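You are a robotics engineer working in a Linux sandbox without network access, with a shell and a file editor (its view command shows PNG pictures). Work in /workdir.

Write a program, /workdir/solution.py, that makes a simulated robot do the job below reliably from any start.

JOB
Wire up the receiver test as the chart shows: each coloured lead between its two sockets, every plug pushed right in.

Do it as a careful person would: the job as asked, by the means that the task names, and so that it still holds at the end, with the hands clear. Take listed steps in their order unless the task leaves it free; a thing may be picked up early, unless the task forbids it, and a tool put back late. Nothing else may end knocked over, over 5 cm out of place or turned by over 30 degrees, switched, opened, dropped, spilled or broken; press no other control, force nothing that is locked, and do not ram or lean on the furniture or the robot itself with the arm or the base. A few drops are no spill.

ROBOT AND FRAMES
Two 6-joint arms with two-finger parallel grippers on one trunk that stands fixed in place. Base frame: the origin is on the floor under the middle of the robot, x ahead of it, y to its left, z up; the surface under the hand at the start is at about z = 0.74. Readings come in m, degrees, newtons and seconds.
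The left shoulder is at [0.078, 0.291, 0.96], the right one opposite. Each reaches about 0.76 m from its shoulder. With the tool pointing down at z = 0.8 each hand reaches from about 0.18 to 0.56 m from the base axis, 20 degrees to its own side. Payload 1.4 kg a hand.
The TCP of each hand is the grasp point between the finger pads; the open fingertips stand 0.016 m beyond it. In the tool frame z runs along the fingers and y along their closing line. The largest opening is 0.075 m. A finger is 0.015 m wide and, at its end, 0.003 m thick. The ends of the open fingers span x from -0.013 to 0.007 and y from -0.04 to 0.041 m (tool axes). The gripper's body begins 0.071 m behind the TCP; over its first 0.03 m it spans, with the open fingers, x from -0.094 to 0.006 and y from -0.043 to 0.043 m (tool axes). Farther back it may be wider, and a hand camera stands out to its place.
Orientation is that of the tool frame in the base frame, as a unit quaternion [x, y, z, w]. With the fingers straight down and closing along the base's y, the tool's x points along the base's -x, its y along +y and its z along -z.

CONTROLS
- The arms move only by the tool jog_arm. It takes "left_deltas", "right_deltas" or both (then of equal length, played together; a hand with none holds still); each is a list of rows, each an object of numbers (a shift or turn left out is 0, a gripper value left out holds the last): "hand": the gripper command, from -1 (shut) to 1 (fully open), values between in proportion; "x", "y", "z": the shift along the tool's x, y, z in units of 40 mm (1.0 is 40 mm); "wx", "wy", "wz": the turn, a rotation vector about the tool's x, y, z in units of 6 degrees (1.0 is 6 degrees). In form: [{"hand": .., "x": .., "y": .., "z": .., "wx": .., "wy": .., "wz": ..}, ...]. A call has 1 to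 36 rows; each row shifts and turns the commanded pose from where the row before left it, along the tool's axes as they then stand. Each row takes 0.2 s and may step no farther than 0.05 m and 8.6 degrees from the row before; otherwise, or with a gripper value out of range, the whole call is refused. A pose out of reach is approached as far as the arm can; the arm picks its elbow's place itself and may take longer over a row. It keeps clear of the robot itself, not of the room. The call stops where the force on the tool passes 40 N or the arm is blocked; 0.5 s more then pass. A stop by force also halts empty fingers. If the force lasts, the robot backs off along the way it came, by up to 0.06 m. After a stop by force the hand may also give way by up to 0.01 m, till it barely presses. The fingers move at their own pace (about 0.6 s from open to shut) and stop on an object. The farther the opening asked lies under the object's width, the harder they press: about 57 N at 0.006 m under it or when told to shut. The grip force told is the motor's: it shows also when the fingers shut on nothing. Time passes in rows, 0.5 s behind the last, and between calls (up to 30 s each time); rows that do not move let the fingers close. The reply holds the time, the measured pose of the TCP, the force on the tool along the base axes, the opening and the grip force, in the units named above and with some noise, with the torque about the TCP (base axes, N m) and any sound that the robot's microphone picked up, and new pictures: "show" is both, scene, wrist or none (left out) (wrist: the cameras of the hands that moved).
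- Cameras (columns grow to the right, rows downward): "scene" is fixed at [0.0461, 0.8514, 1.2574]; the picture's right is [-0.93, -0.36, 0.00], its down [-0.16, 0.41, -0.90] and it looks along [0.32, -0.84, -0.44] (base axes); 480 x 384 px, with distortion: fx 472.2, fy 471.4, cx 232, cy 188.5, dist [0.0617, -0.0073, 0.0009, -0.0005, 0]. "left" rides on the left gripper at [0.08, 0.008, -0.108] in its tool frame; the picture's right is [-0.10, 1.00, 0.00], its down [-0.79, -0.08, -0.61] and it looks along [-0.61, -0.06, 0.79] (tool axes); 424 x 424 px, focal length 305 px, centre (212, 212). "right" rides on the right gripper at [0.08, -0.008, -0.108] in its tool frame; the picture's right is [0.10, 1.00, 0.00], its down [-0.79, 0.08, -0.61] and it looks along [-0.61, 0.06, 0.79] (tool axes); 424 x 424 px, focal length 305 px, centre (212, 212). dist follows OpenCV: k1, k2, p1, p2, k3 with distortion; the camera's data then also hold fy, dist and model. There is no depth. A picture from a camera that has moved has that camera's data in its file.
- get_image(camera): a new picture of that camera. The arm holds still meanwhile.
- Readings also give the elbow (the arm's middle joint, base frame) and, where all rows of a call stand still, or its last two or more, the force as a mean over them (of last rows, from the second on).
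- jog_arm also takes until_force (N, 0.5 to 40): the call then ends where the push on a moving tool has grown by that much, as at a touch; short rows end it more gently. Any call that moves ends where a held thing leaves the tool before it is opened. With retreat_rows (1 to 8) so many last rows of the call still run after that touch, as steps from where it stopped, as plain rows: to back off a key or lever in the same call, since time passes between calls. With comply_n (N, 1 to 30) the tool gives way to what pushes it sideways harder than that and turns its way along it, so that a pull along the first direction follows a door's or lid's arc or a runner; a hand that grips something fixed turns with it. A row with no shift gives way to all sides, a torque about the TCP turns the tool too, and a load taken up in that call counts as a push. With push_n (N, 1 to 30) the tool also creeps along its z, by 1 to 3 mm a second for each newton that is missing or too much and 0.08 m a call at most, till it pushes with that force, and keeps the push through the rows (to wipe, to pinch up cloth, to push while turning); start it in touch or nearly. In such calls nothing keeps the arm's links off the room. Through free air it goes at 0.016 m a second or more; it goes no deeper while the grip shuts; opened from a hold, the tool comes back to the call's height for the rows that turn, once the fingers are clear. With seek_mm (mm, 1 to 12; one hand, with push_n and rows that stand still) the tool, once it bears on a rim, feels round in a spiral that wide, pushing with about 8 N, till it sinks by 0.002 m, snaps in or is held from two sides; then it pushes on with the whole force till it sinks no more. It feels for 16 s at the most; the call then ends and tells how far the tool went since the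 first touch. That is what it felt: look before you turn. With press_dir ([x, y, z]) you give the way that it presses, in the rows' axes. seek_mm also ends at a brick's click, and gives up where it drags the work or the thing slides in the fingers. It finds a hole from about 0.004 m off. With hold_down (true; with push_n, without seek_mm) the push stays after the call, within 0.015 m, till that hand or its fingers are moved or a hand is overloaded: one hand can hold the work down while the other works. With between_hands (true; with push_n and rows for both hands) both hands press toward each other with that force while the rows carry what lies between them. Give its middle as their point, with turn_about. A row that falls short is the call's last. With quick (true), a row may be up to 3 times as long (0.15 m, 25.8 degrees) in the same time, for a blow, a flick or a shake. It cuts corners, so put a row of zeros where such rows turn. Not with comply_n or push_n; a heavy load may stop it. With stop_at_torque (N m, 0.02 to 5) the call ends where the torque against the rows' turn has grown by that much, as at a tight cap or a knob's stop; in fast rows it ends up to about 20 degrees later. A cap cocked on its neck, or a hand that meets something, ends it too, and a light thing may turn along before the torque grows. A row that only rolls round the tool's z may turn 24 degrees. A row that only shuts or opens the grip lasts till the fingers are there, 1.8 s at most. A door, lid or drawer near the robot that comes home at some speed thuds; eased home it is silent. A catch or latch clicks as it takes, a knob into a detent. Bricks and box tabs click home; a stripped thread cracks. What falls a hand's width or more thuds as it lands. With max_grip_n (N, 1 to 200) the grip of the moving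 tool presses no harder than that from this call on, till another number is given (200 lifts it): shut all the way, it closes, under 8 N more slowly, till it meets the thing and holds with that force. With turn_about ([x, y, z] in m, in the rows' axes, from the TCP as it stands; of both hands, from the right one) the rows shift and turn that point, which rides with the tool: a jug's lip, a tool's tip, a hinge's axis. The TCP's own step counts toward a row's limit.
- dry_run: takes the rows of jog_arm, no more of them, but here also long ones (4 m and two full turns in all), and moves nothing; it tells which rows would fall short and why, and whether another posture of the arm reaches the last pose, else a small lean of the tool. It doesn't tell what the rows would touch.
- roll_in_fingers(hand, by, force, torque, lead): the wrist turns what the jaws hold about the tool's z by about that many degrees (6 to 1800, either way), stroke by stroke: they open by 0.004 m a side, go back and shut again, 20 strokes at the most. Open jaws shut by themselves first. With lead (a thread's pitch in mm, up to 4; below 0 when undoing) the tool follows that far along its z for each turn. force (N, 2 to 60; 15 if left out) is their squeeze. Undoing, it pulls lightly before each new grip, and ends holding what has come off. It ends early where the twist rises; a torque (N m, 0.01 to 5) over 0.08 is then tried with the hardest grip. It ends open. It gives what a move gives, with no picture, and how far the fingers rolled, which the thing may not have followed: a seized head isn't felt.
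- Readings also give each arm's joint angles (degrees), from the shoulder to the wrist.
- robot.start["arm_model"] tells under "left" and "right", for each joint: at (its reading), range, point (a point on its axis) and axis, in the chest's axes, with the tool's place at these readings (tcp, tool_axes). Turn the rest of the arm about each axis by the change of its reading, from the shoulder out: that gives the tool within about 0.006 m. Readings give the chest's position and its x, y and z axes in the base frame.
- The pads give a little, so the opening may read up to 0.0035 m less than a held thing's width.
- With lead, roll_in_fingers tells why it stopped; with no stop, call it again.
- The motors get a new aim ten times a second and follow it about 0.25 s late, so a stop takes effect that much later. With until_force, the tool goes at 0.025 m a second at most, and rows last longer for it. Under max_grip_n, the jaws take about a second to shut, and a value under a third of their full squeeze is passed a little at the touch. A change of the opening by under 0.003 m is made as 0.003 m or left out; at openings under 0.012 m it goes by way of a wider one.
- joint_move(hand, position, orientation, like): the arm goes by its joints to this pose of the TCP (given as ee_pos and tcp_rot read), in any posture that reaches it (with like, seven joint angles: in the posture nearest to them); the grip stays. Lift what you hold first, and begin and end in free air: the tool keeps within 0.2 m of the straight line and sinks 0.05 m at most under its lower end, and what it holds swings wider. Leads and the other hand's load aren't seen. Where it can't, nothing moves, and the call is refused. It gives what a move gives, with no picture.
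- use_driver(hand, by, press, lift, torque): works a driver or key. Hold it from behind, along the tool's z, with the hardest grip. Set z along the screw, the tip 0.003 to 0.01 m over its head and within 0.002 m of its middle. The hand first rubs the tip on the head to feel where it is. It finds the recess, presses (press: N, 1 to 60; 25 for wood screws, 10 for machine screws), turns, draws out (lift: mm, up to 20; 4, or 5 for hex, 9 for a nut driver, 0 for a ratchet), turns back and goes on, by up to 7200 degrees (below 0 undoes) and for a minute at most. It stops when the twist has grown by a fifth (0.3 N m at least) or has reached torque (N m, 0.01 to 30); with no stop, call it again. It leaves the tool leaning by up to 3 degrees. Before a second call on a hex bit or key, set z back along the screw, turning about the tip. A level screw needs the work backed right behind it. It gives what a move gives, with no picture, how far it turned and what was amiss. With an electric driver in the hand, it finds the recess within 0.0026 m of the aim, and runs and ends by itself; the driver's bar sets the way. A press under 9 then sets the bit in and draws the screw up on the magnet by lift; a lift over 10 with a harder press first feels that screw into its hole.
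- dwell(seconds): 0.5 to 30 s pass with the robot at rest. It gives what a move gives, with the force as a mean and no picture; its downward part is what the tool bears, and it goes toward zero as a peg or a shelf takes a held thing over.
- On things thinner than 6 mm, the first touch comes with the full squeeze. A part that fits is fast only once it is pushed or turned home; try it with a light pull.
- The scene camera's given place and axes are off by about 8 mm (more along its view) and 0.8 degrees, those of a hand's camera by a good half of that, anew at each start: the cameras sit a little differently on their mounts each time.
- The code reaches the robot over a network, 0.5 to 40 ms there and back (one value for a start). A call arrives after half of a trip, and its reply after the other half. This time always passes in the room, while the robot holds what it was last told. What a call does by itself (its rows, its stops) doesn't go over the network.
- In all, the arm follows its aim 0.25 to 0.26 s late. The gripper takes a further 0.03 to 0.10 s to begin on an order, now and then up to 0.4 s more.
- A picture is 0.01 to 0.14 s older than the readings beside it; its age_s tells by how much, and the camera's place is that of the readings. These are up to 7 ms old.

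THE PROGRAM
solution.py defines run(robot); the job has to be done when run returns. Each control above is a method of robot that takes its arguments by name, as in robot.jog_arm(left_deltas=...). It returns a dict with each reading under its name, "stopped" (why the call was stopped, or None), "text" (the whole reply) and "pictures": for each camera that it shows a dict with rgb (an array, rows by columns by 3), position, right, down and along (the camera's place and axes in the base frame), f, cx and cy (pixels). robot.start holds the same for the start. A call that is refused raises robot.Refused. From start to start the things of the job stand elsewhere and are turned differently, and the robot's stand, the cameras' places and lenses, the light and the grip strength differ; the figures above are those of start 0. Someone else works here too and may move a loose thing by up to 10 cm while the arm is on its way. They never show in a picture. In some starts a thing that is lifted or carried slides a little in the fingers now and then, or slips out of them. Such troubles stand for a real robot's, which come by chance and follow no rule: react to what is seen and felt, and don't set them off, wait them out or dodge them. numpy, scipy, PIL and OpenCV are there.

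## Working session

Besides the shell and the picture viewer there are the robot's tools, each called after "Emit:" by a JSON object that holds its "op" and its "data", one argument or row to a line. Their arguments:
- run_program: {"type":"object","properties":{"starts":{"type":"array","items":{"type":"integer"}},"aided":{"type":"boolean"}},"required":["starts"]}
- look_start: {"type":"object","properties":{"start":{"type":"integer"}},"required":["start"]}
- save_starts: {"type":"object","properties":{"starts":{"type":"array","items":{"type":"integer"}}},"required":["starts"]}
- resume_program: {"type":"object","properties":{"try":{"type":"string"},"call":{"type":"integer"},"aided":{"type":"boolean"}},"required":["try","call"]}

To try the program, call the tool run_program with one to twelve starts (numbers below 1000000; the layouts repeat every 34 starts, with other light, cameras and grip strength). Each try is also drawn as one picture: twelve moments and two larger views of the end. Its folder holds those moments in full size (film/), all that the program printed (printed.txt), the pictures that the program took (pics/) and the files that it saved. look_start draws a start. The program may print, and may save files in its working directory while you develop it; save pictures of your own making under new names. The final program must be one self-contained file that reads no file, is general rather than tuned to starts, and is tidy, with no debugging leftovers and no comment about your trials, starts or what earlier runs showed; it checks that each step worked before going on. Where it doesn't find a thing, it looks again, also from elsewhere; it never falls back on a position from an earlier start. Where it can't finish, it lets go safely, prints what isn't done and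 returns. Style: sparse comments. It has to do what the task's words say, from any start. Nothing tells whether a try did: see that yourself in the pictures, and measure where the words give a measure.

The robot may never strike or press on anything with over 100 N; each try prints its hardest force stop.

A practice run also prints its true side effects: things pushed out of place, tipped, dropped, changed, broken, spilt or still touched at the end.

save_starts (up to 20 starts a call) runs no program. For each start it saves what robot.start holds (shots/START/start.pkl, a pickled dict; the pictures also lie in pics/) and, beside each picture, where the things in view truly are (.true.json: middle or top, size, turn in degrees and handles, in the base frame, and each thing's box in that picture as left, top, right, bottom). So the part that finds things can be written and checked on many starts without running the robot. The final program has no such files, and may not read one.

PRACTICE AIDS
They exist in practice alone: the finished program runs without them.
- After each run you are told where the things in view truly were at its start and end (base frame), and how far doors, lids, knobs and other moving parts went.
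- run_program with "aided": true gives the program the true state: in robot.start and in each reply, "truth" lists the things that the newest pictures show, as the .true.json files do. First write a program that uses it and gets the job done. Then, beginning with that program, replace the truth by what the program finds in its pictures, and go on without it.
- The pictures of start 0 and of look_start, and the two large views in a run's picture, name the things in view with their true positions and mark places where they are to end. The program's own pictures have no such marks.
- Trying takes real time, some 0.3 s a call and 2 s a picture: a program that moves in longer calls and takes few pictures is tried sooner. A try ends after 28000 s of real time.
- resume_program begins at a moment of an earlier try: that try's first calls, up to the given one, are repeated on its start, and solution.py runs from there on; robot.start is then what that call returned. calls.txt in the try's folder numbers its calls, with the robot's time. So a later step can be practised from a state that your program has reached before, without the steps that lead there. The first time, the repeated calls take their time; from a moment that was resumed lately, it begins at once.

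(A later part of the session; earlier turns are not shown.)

```bash
cd /workdir && cat src/h_hand.py src/g_arm.py
```

```text
def grip(pitch, tip):
    """The tool's pose on a lying plug, with the fingertips at tip along it and just clear of the mat."""
    s, c = np.sin(np.radians(pitch)), np.cos(np.radians(pitch))
    return hand_pose([tip - 0.016 * s + 0.0014 * c, 0, 0.016 * c + max(0.0067 * s, -0.0043 * s) - 0.0032], pitch)


def raised(T, height):
    return shifted(T, [0, 0, max(0, height - T[2, 3])])


def clears_boxes(tool):
    corners = np.array([[-0.004, 0.014, 0.016], [-0.094, 0.043, -0.071], [-0.094, 0.055, -0.11], [0.007, 0.055, -0.07],
                        [0.1, 0.03, -0.09], [0.007, 0.014, 0.016]])
    hull = np.linspace(corners, np.roll(corners, 1, 0), 30).reshape(-1, 3)
    x, _, z = place(tool, np.r_[hull, hull * [1, -1, 1]]).T
    return not ((x > -0.003) & (z < BOX_TOP + 0.003) | (x > 0.01) & (z < BOX_TOP + 0.018)).any()


def unrolled(T):
    return pose(T[:3, 3], turn('z', heading(T)) @ turn('y', -np.degrees(np.arcsin(T[2, 0]))))


def between_fingers(T):
    """A plug's pose in the tool frame, squared up as the fingers will have it."""
    return pose(T[:3, 3] * [1, 0, 1], turn('y', np.degrees(np.arctan2(-T[2, 0], T[0, 0]))))


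def finger_room(tool, obstacles):
    """How far out from the middle each finger's inner face may stand without touching the obstacles."""
    x, y, z = place(inv(tool), obstacles).T
    front, back = np.interp(z, FINGER[:3, 2], FINGER[:3, 0]), np.interp(z, FINGER[:3:-1, 2], FINGER[:3:-1, 1])
    thick = 0.0022 + (back - 0.0022) * np.clip((x - front) / (0.0067 - front), 0, 1)
    beside = (z < 0.018) & (z > -0.06) & (x > front - 0.002) & (x < 0.009)
    return np.array([np.min((side * y - thick)[beside & (side * y > 0)], initial=0.0224) for side in (1, -1)])


def aim_at(view, colour, T):
    """The plug's pose as the hand's camera sees it now."""
    fit = fit_plug(view, colour, T, (0.0002, 0.003, 0.003, 0.003, 0.005, 0.1), (6, 4, 3, 2, 1.5))
    trace('plug', np.round(fit.T[:3, 3] * 1000, 1), np.round(np.degrees(rotvec(fit.T[:3, :3])), 1), np.round(fit[1:], 2), np.round((inv(T) @ fit.T)[:3, 3] * 1000, 1), truth=(None, colour, fit.T), draw=(view, fit.T))
    if fit.edges < 0.2 or fit.sure < 0.55:
        raise Setback('the %s plug is not where it was' % colour)
    return unrolled(fit.T)


def pick(arm, plug, hold, obstacles):
    """Grips a plug, each finger going down midway between it and its neighbour, and notes how it is held."""
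    left, right = np.maximum(0.008, (finger_room(plug.T @ hold, obstacles) + PLUG_HALF) / 2)
    around = shifted(hold, [0, (left - right) / 2, 0])
    above = shifted(plug.T @ around, [0, 0, 0.05])
    arm.move(raised(above, TRAVEL_Z), above, opening=left + right, look=True)
    view = arm.look()
    T = fit_plug(view, plug.colour, plug.T, LYING, (6, 4, 3, 2, 1.5), along('x', 0, -9, 9)).T
    trace('recheck', np.round((inv(plug.T) @ T)[:3, 3] * 1000, 1))
    T = aim_at(view, plug.colour, T if np.linalg.norm((T - plug.T)[:3, 3]) > 0.0065 else plug.T)
    for _ in range(3):
        arm.move(shifted(T @ around, [0, 0, 0.017]), step=0.02, look=True)
        T = aim_at(arm.look(), plug.colour, T)
        arm.settle(shifted(T @ around, [0, 0, 0.017]), [0.004, 0.002, 0.006])
        arm.move(T @ around, step=0.01, free=False)
        arm.settle(T @ around, [0.002, 0.003, 0.002])
        if (arm.tool() - T @ around)[2, 3] < 0.003:
            break
        trace('BLOCKED', np.round((arm.tool() - T @ around)[:3, 3] * 1000, 1))
    else:
        raise Setback('the fingers do not get down beside the %s plug' % plug.colour)
    arm.drive([], opening=0, still=1, look=True)
    view = arm.look(within=0.003)
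    held = between_fingers(inv(view.tool) @ T)
    trace('gripped', arm.gap, np.round([left * 1000, right * 1000]).astype(int).tolist().__repr__().strip("[]"), np.round((inv(held) - hold)[:3, 3] * 1000, 1), truth=(arm, plug.colour, view.tool @ held), draw=(view, view.tool @ held))
    if not arm.holding or (np.abs(inv(held) - hold)[:3, 3] > 0.004).any():
        raise Setback('the fingers did not close well on the %s plug' % plug.colour)
    arm.held = held


def carry(arm, colour, goal):
    """Takes the hand with its plug to a pose by way of the free air above the cords."""
    arm.move(raised(arm.tool(), CARRY_Z), raised(goal, CARRY_Z), goal, step=0.025, look=True)
    if not arm.holding:
        raise Setback('the %s plug slipped out' % colour)
    return arm.look()


def refit_held(view, colour, held):
    """Where the plug sits in the fingers now."""
    fit = fit_plug(view, colour, view.tool @ held, (0.0002, 0.0002, 0.002, 0.001, 0.006, 0.001), (3, 2, 1.5),
                   along('z', 0, -2, 2, -4, 4, -6, 6), 30)
    trace('held', np.round((inv(view.tool @ held) @ fit.T)[:3, 3] * 1000, 1), np.round(fit[1:], 2), truth=(None, colour, fit.T), draw=(view, fit.T))
    return between_fingers(inv(view.tool) @ fit.T)


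def let_go(arm, look=False):
    arm.drive([arm.command(arm.q)])
    arm.drive([], opening=max(RELEASE, arm.gap), still=1)
    tool, arm.held = arm.tool(), None
    arm.move(shifted(tool, [0, 0, 0.02]), raised(shifted(tool, [0, 0, 0.05]), TRAVEL_Z), step=0.02, look=look)


def lay(arm, colour, goal):
    above = shifted(goal, [0, 0, 0.02])
    carry(arm, colour, above)
    arm.settle(above, [0.003, 0.0015, 0.004])
    arm.move(goal, step=0.01, free=False)
    let_go(arm)


def socket_pose(view, socket):
    """The boxes stand loose, so each is fitted by itself."""
    mine = np.abs(PANEL[0][:, 1] - BOX_Y[(socket + 2) // 4]) < 0.08
    best = 25, np.eye(4)
    for x in (0, -0.004, 0.004, -0.008, 0.008, -0.012):
        T, found, seen = align([(view, view.smooth.min(-1))], rigid(PANEL[0][mine], PANEL[1][mine]), pose([x, 0, 0]),
                               SOCKETS[socket], [0.001, 0.002, 1e-5, 1e-5, 1e-5, 0.01], (3, 2, 1.5))
        best = max(best, (len(found) - 6 * bool(x), T), key=lambda fit: fit[0])
        if len(found) > 0.5 * seen:
            break
    return best[1] @ pose(SOCKETS[socket])


def plug_in_socket(view, colour, socket):
    """The fit of a plug of this colour in the socket, and how far it stands out from being home."""
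    home = socket_pose(view, socket) @ pose([HOME, 0, 0])
    fit = fit_plug(view, colour, home, (0.002, 0.0002, 0.0002, 0.1, 0.005, 0.005), (3, 2, 1.5),
                   along('x', *range(0, -16, -3)), 12)
    return fit, (home - fit.T)[0, 3]


def press(arm, poses, still=0):
    """Tells whether the plug was heard to snap in."""
    arm.drive(poses, look=True, still=still)
    return 'snap' in arm.reply['text']


def peck(arm, tool_at):
    """Draws back, brings the pin to the panel with every joint turning one way, and presses lightly."""
    touch = arm.joints(tool_at(TOUCHING + 0.002))
    way = (touch - arm.joints(tool_at(TOUCHING - 0.008))) / 0.01
    lead = SLACK * np.sign(way)
    back = arm.command(touch - np.sign(way) * np.maximum(0.01 * np.abs(way), 0.014) - lead)
    near, there = (arm.command(touch + d * way + lead) for d in (-0.005, 0))
    firm = [arm.command(touch + lead, 3), arm.command(touch + 0.003 * way + lead, 7)]
    return press(arm, [back, back, near, near, there, there] + firm, still=1)


def push(arm, hole, tip, most, rock):
    """Pushes the plug in, rocks it so that it cannot bind, and eases off again within one call."""
    def command(x, force, pitch=0.0, yaw=0.0):
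        plug = hole @ about([0.006, 0, 0], np.radians([0, 0, 0, 0, pitch, yaw])) @ pose([x, *tip[1:]])
        return arm.command(arm.joints(plug @ inv(arm.held)), force)

    poses = [command(min(HOME, TOUCHING + force / 750), force) for force in (10, 14, 18, most)]
    poses += [command(HOME, most, rock * np.sin(2 * a), rock * np.sin(a)) for a in np.linspace(0, 2 * np.pi, 13)]
    poses += [command(HOME, force) for force in (17, 12, 7, 2)]
    trace('push', most, rock, round(np.linalg.norm((poses[4] - command(HOME, 0))[:3, 3]), 3), round(np.degrees(np.linalg.norm(rotvec(poses[4][:3, :3] @ command(HOME, 0)[:3, :3].T))), 1))
    return press(arm, poses)


def pin_tip(arm, colour, socket):
    """A picture, the socket's pose in it, and where the held plug's pin ends from the socket's mouth."""
    if not arm.holding:
        raise Setback('the %s plug slipped out' % colour)
    view = arm.look(learn=False)
    hole = socket_pose(view, socket)
    tip = place(inv(hole) @ view.tool @ arm.held, [PIN_TIP, 0, 0])
    trace('tip', np.round(tip * 1000, 1), 'drift', np.round(arm.drift * 1000, 1), np.round(np.degrees(rotvec((inv(hole) @ view.tool @ arm.held)[:3, :3])), 1), truth=(arm, colour, view.tool @ arm.held), draw=(view, view.tool @ arm.held))
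    return view, hole, tip


def push_home(arm, colour, socket, view, hole, tip):
    """Pushes while the pin goes on in; tells whether it snapped, and how deep it is."""
    first = tip[0]
    for most, rock in ((PUSH_FORCE - 1.5, 1.0), (PUSH_FORCE, 1.4), (PUSH_FORCE, 2.0)):
        arm.learn(view.tool)
        if push(arm, hole, tip, most, rock):
            return True, HOME - TOUCHING
        view, hole, tip = pin_tip(arm, colour, socket)
        if arm.reply['stopped'] or tip[0] < min(first + 0.002, 0.006):
            break
    return False, tip[0]


def seat(arm, colour, socket):
    """Pecks until the pin is in, then pushes; after each miss the picture and the places tried guide the next peck."""
    view = carry(arm, colour, pose(SOCKETS[socket] + [STANDOFF, 0, 0]) @ inv(arm.held))
    hole, arm.held = socket_pose(view, socket), refit_held(view, colour, arm.held)
    steps = np.arange(-24, 25) * 0.00025
    grid = np.stack(np.meshgrid(steps, steps), -1)
    belief, target = (1 + ((grid / [0.001, 0.0016]) ** 2).sum(-1)) ** -2.5, np.zeros(2)

    def tool_at(x):
        return hole @ pose([x, *(target - arm.drift)]) @ inv(arm.held)

    for attempt in range(8):
        if peck(arm, tool_at):
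            return True
        if arm.reply['stopped']:
            break
        view, hole, tip = pin_tip(arm, colour, socket)
        if tip[0] > 0.002 and np.linalg.norm(tip[1:]) < 0.006:
            error = arm.board, arm.offsets, arm.error
            snapped, depth = push_home(arm, colour, socket, view, hole, tip)
            if depth > 0.006:
                return snapped
            arm.board, arm.offsets, arm.error = error
        sight = place(hole, tip) - view.T[:3, 3]
        slide = -0.7 * np.clip(tip[0], -0.002, 0.004) * sight / sight[0]
        arm.held = shifted(arm.held, slide @ view.tool[:3, :3] * [1, 0, 1])
        tip = tip + slide
        arm.drift = arm.drift + max(1 / (attempt + 1.2), 0.5) * (tip[1:] - target)
        if np.linalg.norm(arm.drift) > 0.014:
            break
        belief = belief * (1 - 0.9 * np.exp(-(np.linalg.norm(grid - tip[1:], axis=-1) / 0.0013) ** 4))
        target = grid.reshape(-1, 2)[cv2.GaussianBlur(belief, (0, 0), 3).argmax()]
    arm.drift = np.zeros(2)
    arm.move(shifted(arm.tool(), [-0.02, 0, 0]), step=0.01)
    raise Setback('the %s plug found no hole' % colour)


class Setback(Exception):
    """A step did not work; the hand lets go and the job is planned anew."""


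def off_base(T, front=BASE_FRONT):
    """A pose, moved ahead as far as it takes to keep a low hand camera off the robot's own base."""
    x, _, z = place(T, CAMERA)
    return shifted(T, [max(0, front + CAMERA_ROOM - x), 0, 0]) if T[2, 3] < 0.9 and z < T[2, 3] + 0.1 else T


class Arm:
    """Moves one hand in the board frame, correcting its readings by what its camera sees of the panels."""

    def __init__(self, robot, side):
        self.robot, self.side, self.sign = robot, side, 1 if side == 'left' else -1
        chest = pose(robot.start['chest position'], upright(np.array(robot.start['chest axes']).T))
        self.chain = Chain(robot.start['arm_model'][side], chest)
        self.take(robot.start)
        self.aim = self.read
        self.board, self.offsets, self.error, self.mount = np.eye(4), np.zeros(6), np.zeros(6), None
        self.sag, self.lead, self.drift, self.held, self.lost = np.zeros(6), np.zeros(6), np.zeros(2), None, False
        self.base_edge = np.array([-1.0, 0, 0])
        self.spread = np.diag(np.square([0.03, 0.03, 0.06] + [0.035] * 6))

    def take(self, reply):
        self.reply, self.gap = reply, reply[self.side + '_finger_gap']
        self.holding = 0.008 < self.gap < 0.0135 and reply[self.side + '_finger_force'] > 12
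        self.read = pose(reply[self.side + '_ee_pos'], Rotation.from_quat(reply[self.side + '_tcp_rot']).as_matrix())
        self.q = self.chain.solve(self.read, np.radians(reply[self.side + '_joint angles'])[Chain.JOINTS])

    def tool(self):
        T = self.chain.forward(self.q + self.offsets)[0]
        return inv(self.board) @ about(T[:3, 3], self.error) @ T

    def joints(self, tool):
        T = off_base(self.board @ tool, place(self.board, self.base_edge)[0] + 0.002)
        return self.chain.solve(about(T[:3, 3], -self.error) @ T, self.q + self.offsets) - self.offsets

    def learn(self, tool):
        """Updates the board's place and the joints' offsets from the tool's true pose; the rest is kept as a local error."""
        for update in (True, False):
            true, (T, J) = self.board @ tool, self.chain.forward(self.q + self.offsets)
            self.error = np.r_[true[:3, 3] - T[:3, 3], rotvec(true[:3, :3] @ T[:3, :3].T)]
            if update:
                x, y, _ = true[:3, 3] - self.board[:3, 3]
                H = np.c_[[[-1, 0, y], [0, -1, -x], [0, 0, 0], [0, 0, 0], [0, 0, 0], [0, 0, -1]], J]
                gain = self.spread @ H.T @ inv(H @ self.spread @ H.T + np.diag(np.square([0.005] * 3 + [0.02] * 3)))
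                step, self.spread = gain @ self.error, self.spread - gain @ H @ self.spread
                self.board = about(self.board[:3, 3], np.r_[step[:2], 0, 0, 0, step[2]]) @ self.board
                self.offsets = self.offsets + step[3:]

    def rows(self, poses, step=0.04, spin=8.0):
        rows, at = [], self.aim
        for goal in poses:
            shift, twist = goal[:3, 3] - at[:3, 3], rotvec(at[:3, :3].T @ goal[:3, :3])
            n = int(max(np.linalg.norm(shift) / step, np.degrees(np.linalg.norm(twist)) / spin)) + 1
            for k in range(n):
                R = at[:3, :3] @ Rotation.from_rotvec(twist * k / n).as_matrix()
                rows.append(dict(zip(ROW_KEYS, (np.r_[shift @ R, twist] / ROW_UNITS / n).tolist())))
            at = goal
        return rows

    def follow(self, rows, short):
        """Keeps track of the commanded pose; short is how far, in metres and degrees, the last row fell short."""
        for k, row in enumerate(rows, 1):
            step = np.array([row.get(key, 0) for key in ROW_KEYS]) * ROW_UNITS
            if k == len(rows) and short:
                length = np.linalg.norm(step[:3]) + 0.1 * np.linalg.norm(step[3:])
                step *= 1 - min(1, (float(short[0]) + 0.1 * np.radians(float(short[1]))) / (length + 1e-9))
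            self.aim = self.aim @ about(np.zeros(3), step)

    def command(self, q, push=0.0):
        """The pose to ask for so that the soft joints stand at q while the held plug is pushed towards the panels."""
        if push:
            T, J = self.chain.forward(q + self.offsets)
            force = self.board[:3, 0] * push
            lever = np.zeros(3) if self.held is None else T[:3, :3] @ place(self.held, [PIN_TIP, 0, 0])
            q = q + J.T @ np.r_[force, np.cross(lever, force)] / STIFFNESS
        return off_base(self.chain.forward(q + self.sag)[0])

    def path(self, goals):
        qs = [self.q] + [self.joints(goal) for goal in goals]
        self.lead = np.clip(qs[-1] - qs[-2], -SLACK, SLACK)
        return [self.command(q) for q in qs[1:-1] + [qs[-1] + self.lead]]

    def reaches(self, goals, push=0.0):
        qs = [self.joints(goal) for goal in goals]
        for q, goal in zip(qs, goals):
            true = self.chain.forward(q + self.offsets)[0][:3, 3] + self.error[:3]
            cramped = not np.allclose(self.command(q), self.chain.forward(q + self.sag)[0])
            if cramped or np.linalg.norm(true - (self.board @ goal)[:3, 3]) > 0.001:
                return False
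        poses = [self.command(q) for q in qs] + [self.command(qs[-1], push)]
        try:
            reply = self.robot.dry_run(**{self.side + '_deltas': self.rows(poses, 1, 170)})
        except self.robot.Refused:
            return False
        trace('dry', self.side, np.round(goals[-1][:3, 3] * 1000), reply['text'].replace('\n', ' ')[:260])
        return 'every row is in reach' in reply['text']

    def drive(self, poses, step=0.04, opening=None, look=False, still=0):
        """Runs through commanded poses; tells why it ended early, if it did."""
        rows = self.rows(poses, step) + [{} for _ in range(still)]
        if opening is not None:
            rows[0]['hand'] = 2 * opening / WIDEST - 1
        return play({self: rows}, look)

    def note_sag(self):
        """Learns from a move that ended in free air how far the joints trail their command."""
        lag = self.chain.solve(self.aim, self.q) - self.sag - self.lead - self.q
        if self.lost or np.abs(lag).max() > 0.05:
            self.aim, self.lost = self.chain.forward(self.q + self.sag + self.lead)[0], False
            trace('RESYNC', self.side, np.round(np.degrees(lag), 1))
        else:
            self.sag = self.sag + 0.4 * np.clip(lag, -0.03, 0.03)
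        trace('   lag', self.side, np.round(np.degrees(lag), 2), np.round(np.degrees(self.sag), 2))

    def move(self, *goals, free=True, **how):
        hitch = self.drive(self.path(goals), **how)
        trace('move', self.side, np.round(goals[-1][:3, 3] * 1000), 'off', np.round((self.tool() - goals[-1])[:3, 3] * 1000, 1), hitch)
        if hitch:
            raise Setback(hitch)
        if free:
            self.note_sag()
            if np.linalg.norm((self.tool() - goals[-1])[:3, 3]) > 0.018:
                raise Setback('the hand is held up by something')

    def settle(self, goal, allowed):
        """Nudges the joints through their friction until the tool is within the allowed distances of the goal."""
        spent = 0
        for _ in range(3):
            tool = self.tool()
            miss = goal[:3, 3] - tool[:3, 3]
            spent += np.linalg.norm(miss)
            if np.linalg.norm(miss / allowed) < 1 or spent > 0.012:
                return
            weights = np.r_[np.min(allowed) / np.array(allowed), 0.05, 0.05, 0.05]
            A = self.chain.forward(self.q)[1] * weights[:, None]
            b = np.r_[miss, rotvec(goal[:3, :3] @ tool[:3, :3].T)] * weights
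            dq = np.linalg.solve(A.T @ A + 1e-4 * np.eye(6), A.T @ b)
            aim = self.chain.solve(self.aim, self.q) - self.sag
            lead = np.maximum((aim - self.q) * np.sign(dq), 0.7 * SLACK) * np.sign(dq)
            self.drive([self.command(np.where(np.abs(dq) * np.linalg.norm(A, axis=0) > 0.0002, self.q + dq + lead, aim))])
            trace('  settle', np.round((self.tool() - goal)[:3, 3] * 1000, 1))

    def picture(self):
        pictures = self.reply.get('pictures') or {}
        view = View(pictures.pop(self.side, None) or self.robot.get_image(camera=self.side)['pictures'][self.side])
        view.gap = self.gap
        return view

    def look(self, learn=True, within=1.0):
        """A picture, placed in the board frame."""
        view, tool = self.picture(), self.tool()
        view.T = tool @ self.mount
        view.hidden = finger_mask(view, tool, self.gap)
        board = track_board(view, np.eye(4))
        view.fixed = board is not None and np.linalg.norm(place(board, tool[:3, 3]) - tool[:3, 3]) < within
        if view.fixed:
            view.T = inv(board) @ view.T
        view.tool, view.shares = view.T @ inv(self.mount), colour_shares(view)
        trace('look', self.side, view.fixed, np.round((view.tool - tool)[:3, 3] * 1000, 1), np.round(np.degrees(rotvec(view.tool[:3, :3] @ tool[:3, :3].T)), 1), view=view)
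        if view.fixed and learn:
            self.learn(view.tool)
        return view

    def find_base(self):
        """Places the front edge of the robot's own base on the board, by a picture from above it."""
        view = self.look().seen_from(inv(self.board))
        xs, ys = BASE_FRONT + np.arange(-0.032, 0.032, 0.0005), view.T[1, 3] + np.linspace(-0.04, 0.04, 17)
        shade = view.lookup(view.log, view.project(np.stack(np.meshgrid(xs, ys, BASE_TOP), -1)[:, :, 0]))
        changes = np.linalg.norm(np.median(shade[:, 4:] - shade[:, :-4], 0), axis=-1) > 0.15
        x = xs[changes.argmax() + 4] if changes.any() else BASE_FRONT + 0.01
        self.base_edge = place(inv(self.board), [x, ys.mean(), BASE_TOP])
        trace('base', self.side, round(x * 1000, 1), changes.any(), edge=self.base_edge)


def play(moves, look=False):
    """Plays each arm's rows together; tells why they ended early, if they did."""
    robot, count = next(iter(moves)).robot, max(map(len, moves.values()))
    for first in range(0, count, 36):
        last = min(first + 36, count)
        batch = {arm: (rows + [{}] * count)[first:last] for arm, rows in moves.items()}
        reply = robot.jog_arm(**{arm.side + '_deltas': rows for arm, rows in batch.items()},
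                              show='wrist' if look and last == count else 'none')
        shorts = re.findall(r'(\w+) hand out of reach.*?row (\d+).*?short by ([\d.]+) m and ([\d.]+)', reply['text'])
        played = min([int(row) for _, row, _, _ in shorts] + [36])
        hitch = reply['stopped'] or ('a pose is out of reach' if 'hand out of reach' in reply['text'] else None)
        for arm, rows in batch.items():
            arm.take(reply)
            arm.follow(rows[:played], next((short[2:] for short in shorts if short[0] == arm.side), None))
            arm.aim, arm.lost = arm.read if reply['stopped'] else arm.aim, arm.lost or bool(hitch)
        if hitch:
            return hitch
    return None


def move_both(goals, **how):
    hitch = play({arm: arm.rows(arm.path(poses)) for arm, poses in goals.items()}, **how)
    trace('both', hitch)
    for arm in goals if not hitch else ():
        arm.note_sag()
```

```bash
cd /workdir && cat src/a_geo.py src/b_view.py src/c_panel.py
```

```text
"""Wires up the receiver test.

Board frame: origin on the mat under the middle of the socket row, x into the panels, y to the left, z up.
Plug frame: origin in the middle of the plug, x towards the pin.
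"""
import copy
import itertools
import re
from collections import Counter, namedtuple

import cv2
import numpy as np
from scipy.ndimage import map_coordinates
from scipy.spatial.transform import Rotation

MAT_HEIGHT = 0.75
SOCKET_Z, SOCKET_RADIUS = 0.052, 0.007
SOCKET_Y = np.array([0.232, 0.192, 0.144, 0.104, 0.064, 0.024, -0.024, -0.064, -0.104, -0.144, -0.192, -0.232])
BOX_Y, BOX_TOP = (0.252, 0.084, -0.084, -0.252), 0.088
BOX_TINTS = np.array([[-0.28, 0.36], [-0.04, 0.08], [-0.15, -0.15], [0.24, -0.12]])
FINGER = np.array([[-46, 2.2, -30], [-16.5, 0, 1.8], [-4.3, 0, 15.3], [6.7, 0, 16], [6.7, 2.6, 16], [6.5, 7.6, -10.6],
                   [6.7, 19.6, -40]]) / 1000
PLUG_HALF, PLUG_REAR, PLUG_FRONT, PIN_TIP = 0.0057, -0.0178, 0.0131, 0.029
REST_Z = 0.0072
LEAD_TINTS = {'red': (1.04, -0.1), 'yellow': (0.2, -1.12), 'green': (-0.69, -0.5), 'blue': (-0.41, 0.54)}
INKS = {'red': (0.72, 0.33, 0.32), 'black': (0.27, 0.27, 0.27), 'yellow': (0.85, 0.73, 0.39),
        'green': (0.34, 0.59, 0.41), 'blue': (0.32, 0.44, 0.71), 'white': (0.75, 0.75, 0.75)}
LYING = (0.003, 0.003, 1e-5, 1e-4, 1e-4, 0.15)
STIFFNESS = np.array([80, 80, 80, 10, 10, 10])
SLACK = np.radians([0.2, 0.45, 0.4, 0.4, 0.38, 0.27])
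ROW_KEYS, ROW_UNITS = ('x', 'y', 'z', 'wx', 'wy', 'wz'), np.repeat([0.04, np.radians(6)], 3)
CAMERA, CAMERA_ROOM = (0.08, 0, -0.108), 0.028
BASE_FRONT, BASE_TOP = 0.165, 0.85
PUSH_FORCE = 22
SURELY_IN = 0.75
WIDEST, RELEASE, ELBOW_ROOM = 0.075, 0.018, 0.025
TRAVEL_Z, CARRY_Z = 0.105, 0.09
STANDOFF, TOUCHING, HOME = -0.046, -0.029, -0.013


def turn(axis, degrees):
    return Rotation.from_euler(axis, degrees, degrees=True).as_matrix()


def rotvec(R):
    return Rotation.from_matrix(R).as_rotvec()


def pose(p, R=np.eye(3)):
    T = np.eye(4)
    T[:3, :3], T[:3, 3] = R, p
    return T


def place(T, X):
    return np.asarray(X) @ T[:3, :3].T + T[:3, 3]


def shifted(T, d):
    return pose(d) @ T


def about(pivot, step):
    """The motion that turns by step[3:] about the pivot and shifts by step[:3]."""
    R = Rotation.from_rotvec(step[3:]).as_matrix()
    return pose(pivot - R @ pivot + step[:3], R)


def unit(v):
    return v / np.linalg.norm(v, axis=-1, keepdims=True)


def upright(M):
    u, _, vt = np.linalg.svd(M)
    return u @ vt


def heading(T):
    return np.degrees(np.arctan2(T[1, 0], T[0, 0]))


def wrap(degrees):
    return (degrees + 180) % 360 - 180


def hand_pose(p, pitch, yaw=0.0):
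    """Fingers down, leaning forward by pitch."""
    return pose(p, turn('z', yaw) @ turn('y', 180 - pitch))


inv = np.linalg.inv


class View:
    """A wrist picture; T is the camera's pose, in the base frame until it is fixed on the board."""

    def __init__(self, picture):
        self.rgb = np.asarray(picture['rgb'])[..., :3]
        self.smooth = cv2.GaussianBlur(self.rgb.astype(np.float32), (0, 0), 0.7) + 10
        self.log = np.log(self.smooth)
        self.f, self.centre = picture['f'], np.array([picture['cx'], picture['cy']]) - 0.5
        self.size = np.array(self.rgb.shape[1::-1])
        self.T = pose(picture['position'], upright(np.array([picture[k] for k in ('right', 'down', 'along')]).T))
        self.hidden = np.zeros(self.rgb.shape[:2], np.uint8)

    def seen_from(self, frame):
        other = copy.copy(self)
        other.T = inv(frame) @ self.T
        return other

    def project(self, X):
        c = (np.asarray(X) - self.T[:3, 3]) @ self.T[:3, :3]
        return c[..., :2] / np.maximum(c[..., 2:], 1e-3) * self.f + self.centre

    def on_plane(self, uv, axis, level):
        uv = np.asarray(uv, float)
        rays = np.concatenate([(uv - self.centre) / self.f, np.ones_like(uv[..., :1])], -1) @ self.T[:3, :3].T
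        reach = (level - self.T[axis, 3]) / (rays[..., axis:axis + 1] + 1e-12)
        return self.T[:3, 3] + rays * np.where(reach > 0, reach, 100)

    def lookup(self, image, uv):
        u, v = np.moveaxis(np.clip(np.round(uv), 0, self.size - 1).astype(int), -1, 0)
        return image[v, u]

    def sees(self, uv, margin=2):
        return ((uv >= margin) & (uv <= self.size - 1 - margin)).all(-1) & (self.lookup(self.hidden, uv) == 0)

    def edges(self, X, outward):
        """Picture points and normals of outline points; outward holds each one's tangent and outer side."""
        uv = self.project(X)
        t, o = (self.project(X + 1e-4 * outward[:, k]) - uv for k in (0, 1))
        n = unit(t[:, ::-1] * [1, -1] + 1e-12)
        return uv, n * np.sign((n * o).sum(1))[:, None]


def best_shift(view, image, uv, n, reach, cap=0.1):
    """The shift in pixels that lays an outline on the picture's edges."""
    gy, gx = np.gradient(np.log(cv2.GaussianBlur(image, (0, 0), 1.0)))
    steps = np.arange(-reach, reach + 1, 2)
    shifts = np.stack(np.meshgrid(steps, steps), -1).reshape(-1, 2)
    at = uv + shifts[:, None]
    rise = view.lookup(gx, at) * n[:, 0] + view.lookup(gy, at) * n[:, 1]
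    score = (np.clip(rise, -cap / 2, cap) * view.sees(at)).sum(1)
    return shifts[np.argmax(score * (1 - 0.15 * (shifts ** 2).sum(1) / reach ** 2))]


def align(layers, outline, T, pivot, sigma, reaches, start=(0,) * 6, floor=0.03):
    """Fits an object's pose T so that its outline lies where each (view, image) layer rises outward.

    Returns the pose and, for the last view, the outline points that found their edge, and how many were in sight.
    """
    step, firmness = np.r_[start, 0.0], 1 / np.square(np.r_[sigma, 0.1])
    for reach in reaches:
        found = []
        offsets = np.arange(-reach - 0.5, reach + 0.51, 0.25)
        moved = about(pivot, step[:6]) @ T
        for view, image in layers:
            X, outward = outline(view, moved)
            uv, n = view.edges(X, outward)
            seen = view.sees(uv, reach + 1)
            X, uv, n = X[seen], uv[seen], n[seen]
            at = uv[:, None] + n[:, None] * offsets[:, None]
            profile = map_coordinates(image, [at[..., 1], at[..., 0]], order=3, mode='nearest', prefilter=False)
            rise = 4 * np.gradient(profile, axis=1) / profile.mean(1, keepdims=True)
            peak = (rise * (1 - 0.3 * (reach > 2) * (offsets / reach) ** 2)).argmax(1)
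            good = (peak > 0) & (peak < len(offsets) - 1) & (rise.max(1) > floor)
            found.append((view, place(inv(moved), X[good]), (uv + n * offsets[peak][:, None])[good], n[good]))
        for _ in range(3):
            H, b = np.diag(firmness), -step * firmness
            for view, local, target, n in found:
                X = place(about(pivot, step[:6]) @ T, local)
                c = (X - view.T[:3, 3]) @ view.T[:3, :3]
                g = np.c_[n, -(n * c[:, :2]).sum(1) / c[:, 2]] * (view.f / c[:, 2:]) @ view.T[:3, :3].T
                J = np.c_[g, np.cross(X - pivot - step[:3], g), np.ones(len(X))]
                miss = ((target - view.project(X)) * n).sum(1) - step[6]
                weight = 1 / (1 + (3.5 * miss / reach) ** 2) ** 2
                H, b = H + J.T @ (J * weight[:, None]), b + J.T @ (weight * miss)
            step = step + np.linalg.solve(H, b)
    return about(pivot, step[:6]) @ T, local[np.abs(miss) < 0.7], int(seen.sum())


def rigid(X, outward):
    return lambda view, T: (place(T, X), outward @ T[:3, :3].T)


def panel_edges():
    X, normals = [], []
    for y, a in itertools.product(SOCKET_Y, np.arange(16) * np.pi / 8):
        n = np.array([0, np.cos(a), np.sin(a)])
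        X.append([0, y, SOCKET_Z] + SOCKET_RADIUS * n)
        normals.append(n)
    for y, side in itertools.product(BOX_Y, (-1, 1)):
        X += [[0, y + t, 0.0449 + side * 0.0382] for t in np.linspace(-0.07, 0.07, 24)]
        X += [[0, y + side * 0.0751, z] for z in np.linspace(0.012, 0.078, 12)]
        normals += [[0, 0, -side]] * 24 + [[0, -side, 0]] * 12
    normals = np.array(normals, float)
    return np.array(X, float), np.stack([np.cross(normals, [1, 0, 0]), normals], 1)


PANEL = panel_edges()
SOCKETS = np.c_[np.zeros(12), SOCKET_Y, np.full(12, SOCKET_Z)]


def round_spots(view, smallest, largest):
    """Middles of the dark round spots in a picture."""
    grey = view.log.mean(-1)
    dark = (grey < cv2.morphologyEx(grey, cv2.MORPH_CLOSE, np.ones((largest, largest))) - 0.35).astype(np.uint8)
    spots = []
    for contour in cv2.findContours(dark, cv2.RETR_LIST, cv2.CHAIN_APPROX_NONE)[0]:
        if len(contour) >= 2 * smallest and cv2.contourArea(contour, True) < 0:
            middle, (a, b), _ = cv2.fitEllipse(contour)
            if smallest < a and b < min(largest, 2 * a) and abs(cv2.contourArea(contour) / (np.pi * a * b / 4) - 1) < 0.06:
                spots.append(middle)
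    return np.array(spots).reshape(-1, 2)


def boxes_in_order(view, board):
    for k, y in enumerate(BOX_Y):
        top, face = (view.project(place(board, [[x, y + t, z] for t in np.linspace(-0.06, 0.06, 13)]))
                     for x, z in ((0.004, BOX_TOP), (0, 0.036)))
        seen = view.sees(top) & view.sees(face)
        if seen.sum() > 4:
            r, g, b = np.median(view.lookup(view.log, top[seen]) - view.lookup(view.log, face[seen]), 0)
            if np.linalg.norm(BOX_TINTS - [r - g, b - g], axis=1).argmin() != k:
                return False
    return True


def search_board(view):
    """The board's pose from a picture alone, or None."""
    spots = round_spots(view, 6, 27)
    guesses = []
    for (a, b), yaw in itertools.product(itertools.permutations(spots, 2), (-9, -3, 3, 9)):
        R = turn('z', yaw)
        rays = np.c_[(np.array([a, b]) - view.centre) / view.f, [1, 1]] @ view.T[:3, :3].T @ R
        rays /= rays[:, :1]
        span = rays[0] - rays[1]
        if span[1] < 4 * abs(span[2]):
            continue
        lean = R @ turn('x', np.degrees(np.arctan2(span[2], span[1])))
        for i, j in itertools.combinations(range(12), 2):
            p = view.T[:3, 3] + R @ rays[0] * (SOCKET_Y[i] - SOCKET_Y[j]) / np.linalg.norm(span) - lean @ SOCKETS[i]
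            if abs(p[2] - MAT_HEIGHT) < 0.06:
                uv = view.project(place(pose(p, lean), SOCKETS))
                miss = np.linalg.norm(uv[view.sees(uv, 8), None] - spots, axis=2).min(1)
                guesses.append(((1.5 * np.exp(-(miss / 4) ** 2) - 0.5).sum(), pose(p, lean)))
    for _, T in sorted(guesses, key=lambda g: -g[0])[:30]:
        T, found, seen = align([(view, view.smooth.min(-1))], rigid(*PANEL), T, T[:3, 3], [0.02] * 3 + [0.08] * 3,
                               (5, 4, 3, 2, 1.5))
        if len(found) > max(100, 0.75 * seen) and boxes_in_order(view, T):
            return T
    return None


def track_board(view, guess):
    """The board's pose near a guess, or None."""
    image, fits = view.smooth.min(-1), []
    X, outward = rigid(*PANEL)(view, guess)
    near = view.sees(view.project(X), -10)
    if near.sum() < 40:
        return None
    pivot = X[near].mean(0)
    scale = (pivot - view.T[:3, 3]) @ view.T[:3, 2] / view.f
    for depth, roll in itertools.product((0, -0.008, 0.008), (0, -0.03, 0.03)):
        start = np.r_[depth * view.T[:3, 2], roll * view.T[:3, 2]]
        shift = best_shift(view, image, *view.edges(place(about(pivot, start), X[near]), outward[near]), 24)
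        start[:3] += view.T[:3, :2] @ shift * scale
        T, found, seen = align([(view, image)], rigid(*PANEL), guess, pivot, [0.008] * 3 + [0.03] * 3,
                               (6, 4, 3, 2, 1.5), start)
        fits.append((len(found), seen, T))
        if len(found) > 0.7 * seen:
            break
    count, seen, T = max(fits, key=lambda f: f[0])
    return T if count > max(40, 0.4 * seen) else None


def finger_edges(gap):
    X, outward = [], []
    for side in (-1, 1):
        corners = (FINGER + [0, gap / 2, 0]) * [1, side, 1]
        for a, b, n in zip(corners, corners[1:], (9, 8, 3, 2, 12, 12)):
            X += [a + (b - a) * t for t in (np.arange(n) + 0.7) / (n + 0.4)]
            outward += [[unit(b - a), side * np.cross(unit(b - a), [-0.5, 0, 0.86])]] * n
    return np.array(X), np.array(outward)


def find_mount(views, given):
    """The camera's true pose on the tool, from the outlines of the fingers; or None."""
    layers = [(view, view.smooth.mean(-1)) for view in views]
    for view in views:
        view.T = given
    fits = []
    for depth in np.arange(-0.016, 0.017, 0.004):
        X, outward = finger_edges(views[0].gap)
        shift = best_shift(*layers[0], *views[0].edges(X + depth * given[:3, 2], outward), 44)
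        start = np.r_[given[:3, :3] @ np.r_[shift / views[0].f * 0.13, depth], 0, 0, 0]
        fits.append(align(layers, lambda view, T: rigid(*finger_edges(view.gap))(view, T), np.eye(4), given[:3, 3],
                          [0.01] * 3 + [0.008] * 3, (6, 4, 3, 2, 1.5), start, floor=0.1))
    T, found, seen = max(fits, key=lambda f: len(f[1]))
    return inv(T) @ given if len(found) > 0.7 * seen else None


def finger_mask(view, tool, gap):
    mask = np.zeros_like(view.hidden)
    outline = np.r_[FINGER, [[0.007, 0.036, -0.06], [-0.046, 0.036, -0.06]]] + [0, gap / 2, 0]
    for side in (-1, 1):
        uv = view.project(place(tool, outline * [1, side, 1]))
        cv2.fillPoly(mask, [np.round(uv).astype(np.int32)], 1)
        mask[int(uv[0, 1]) - 10:] = 1
    return cv2.dilate(mask, np.ones((5, 5)))
```

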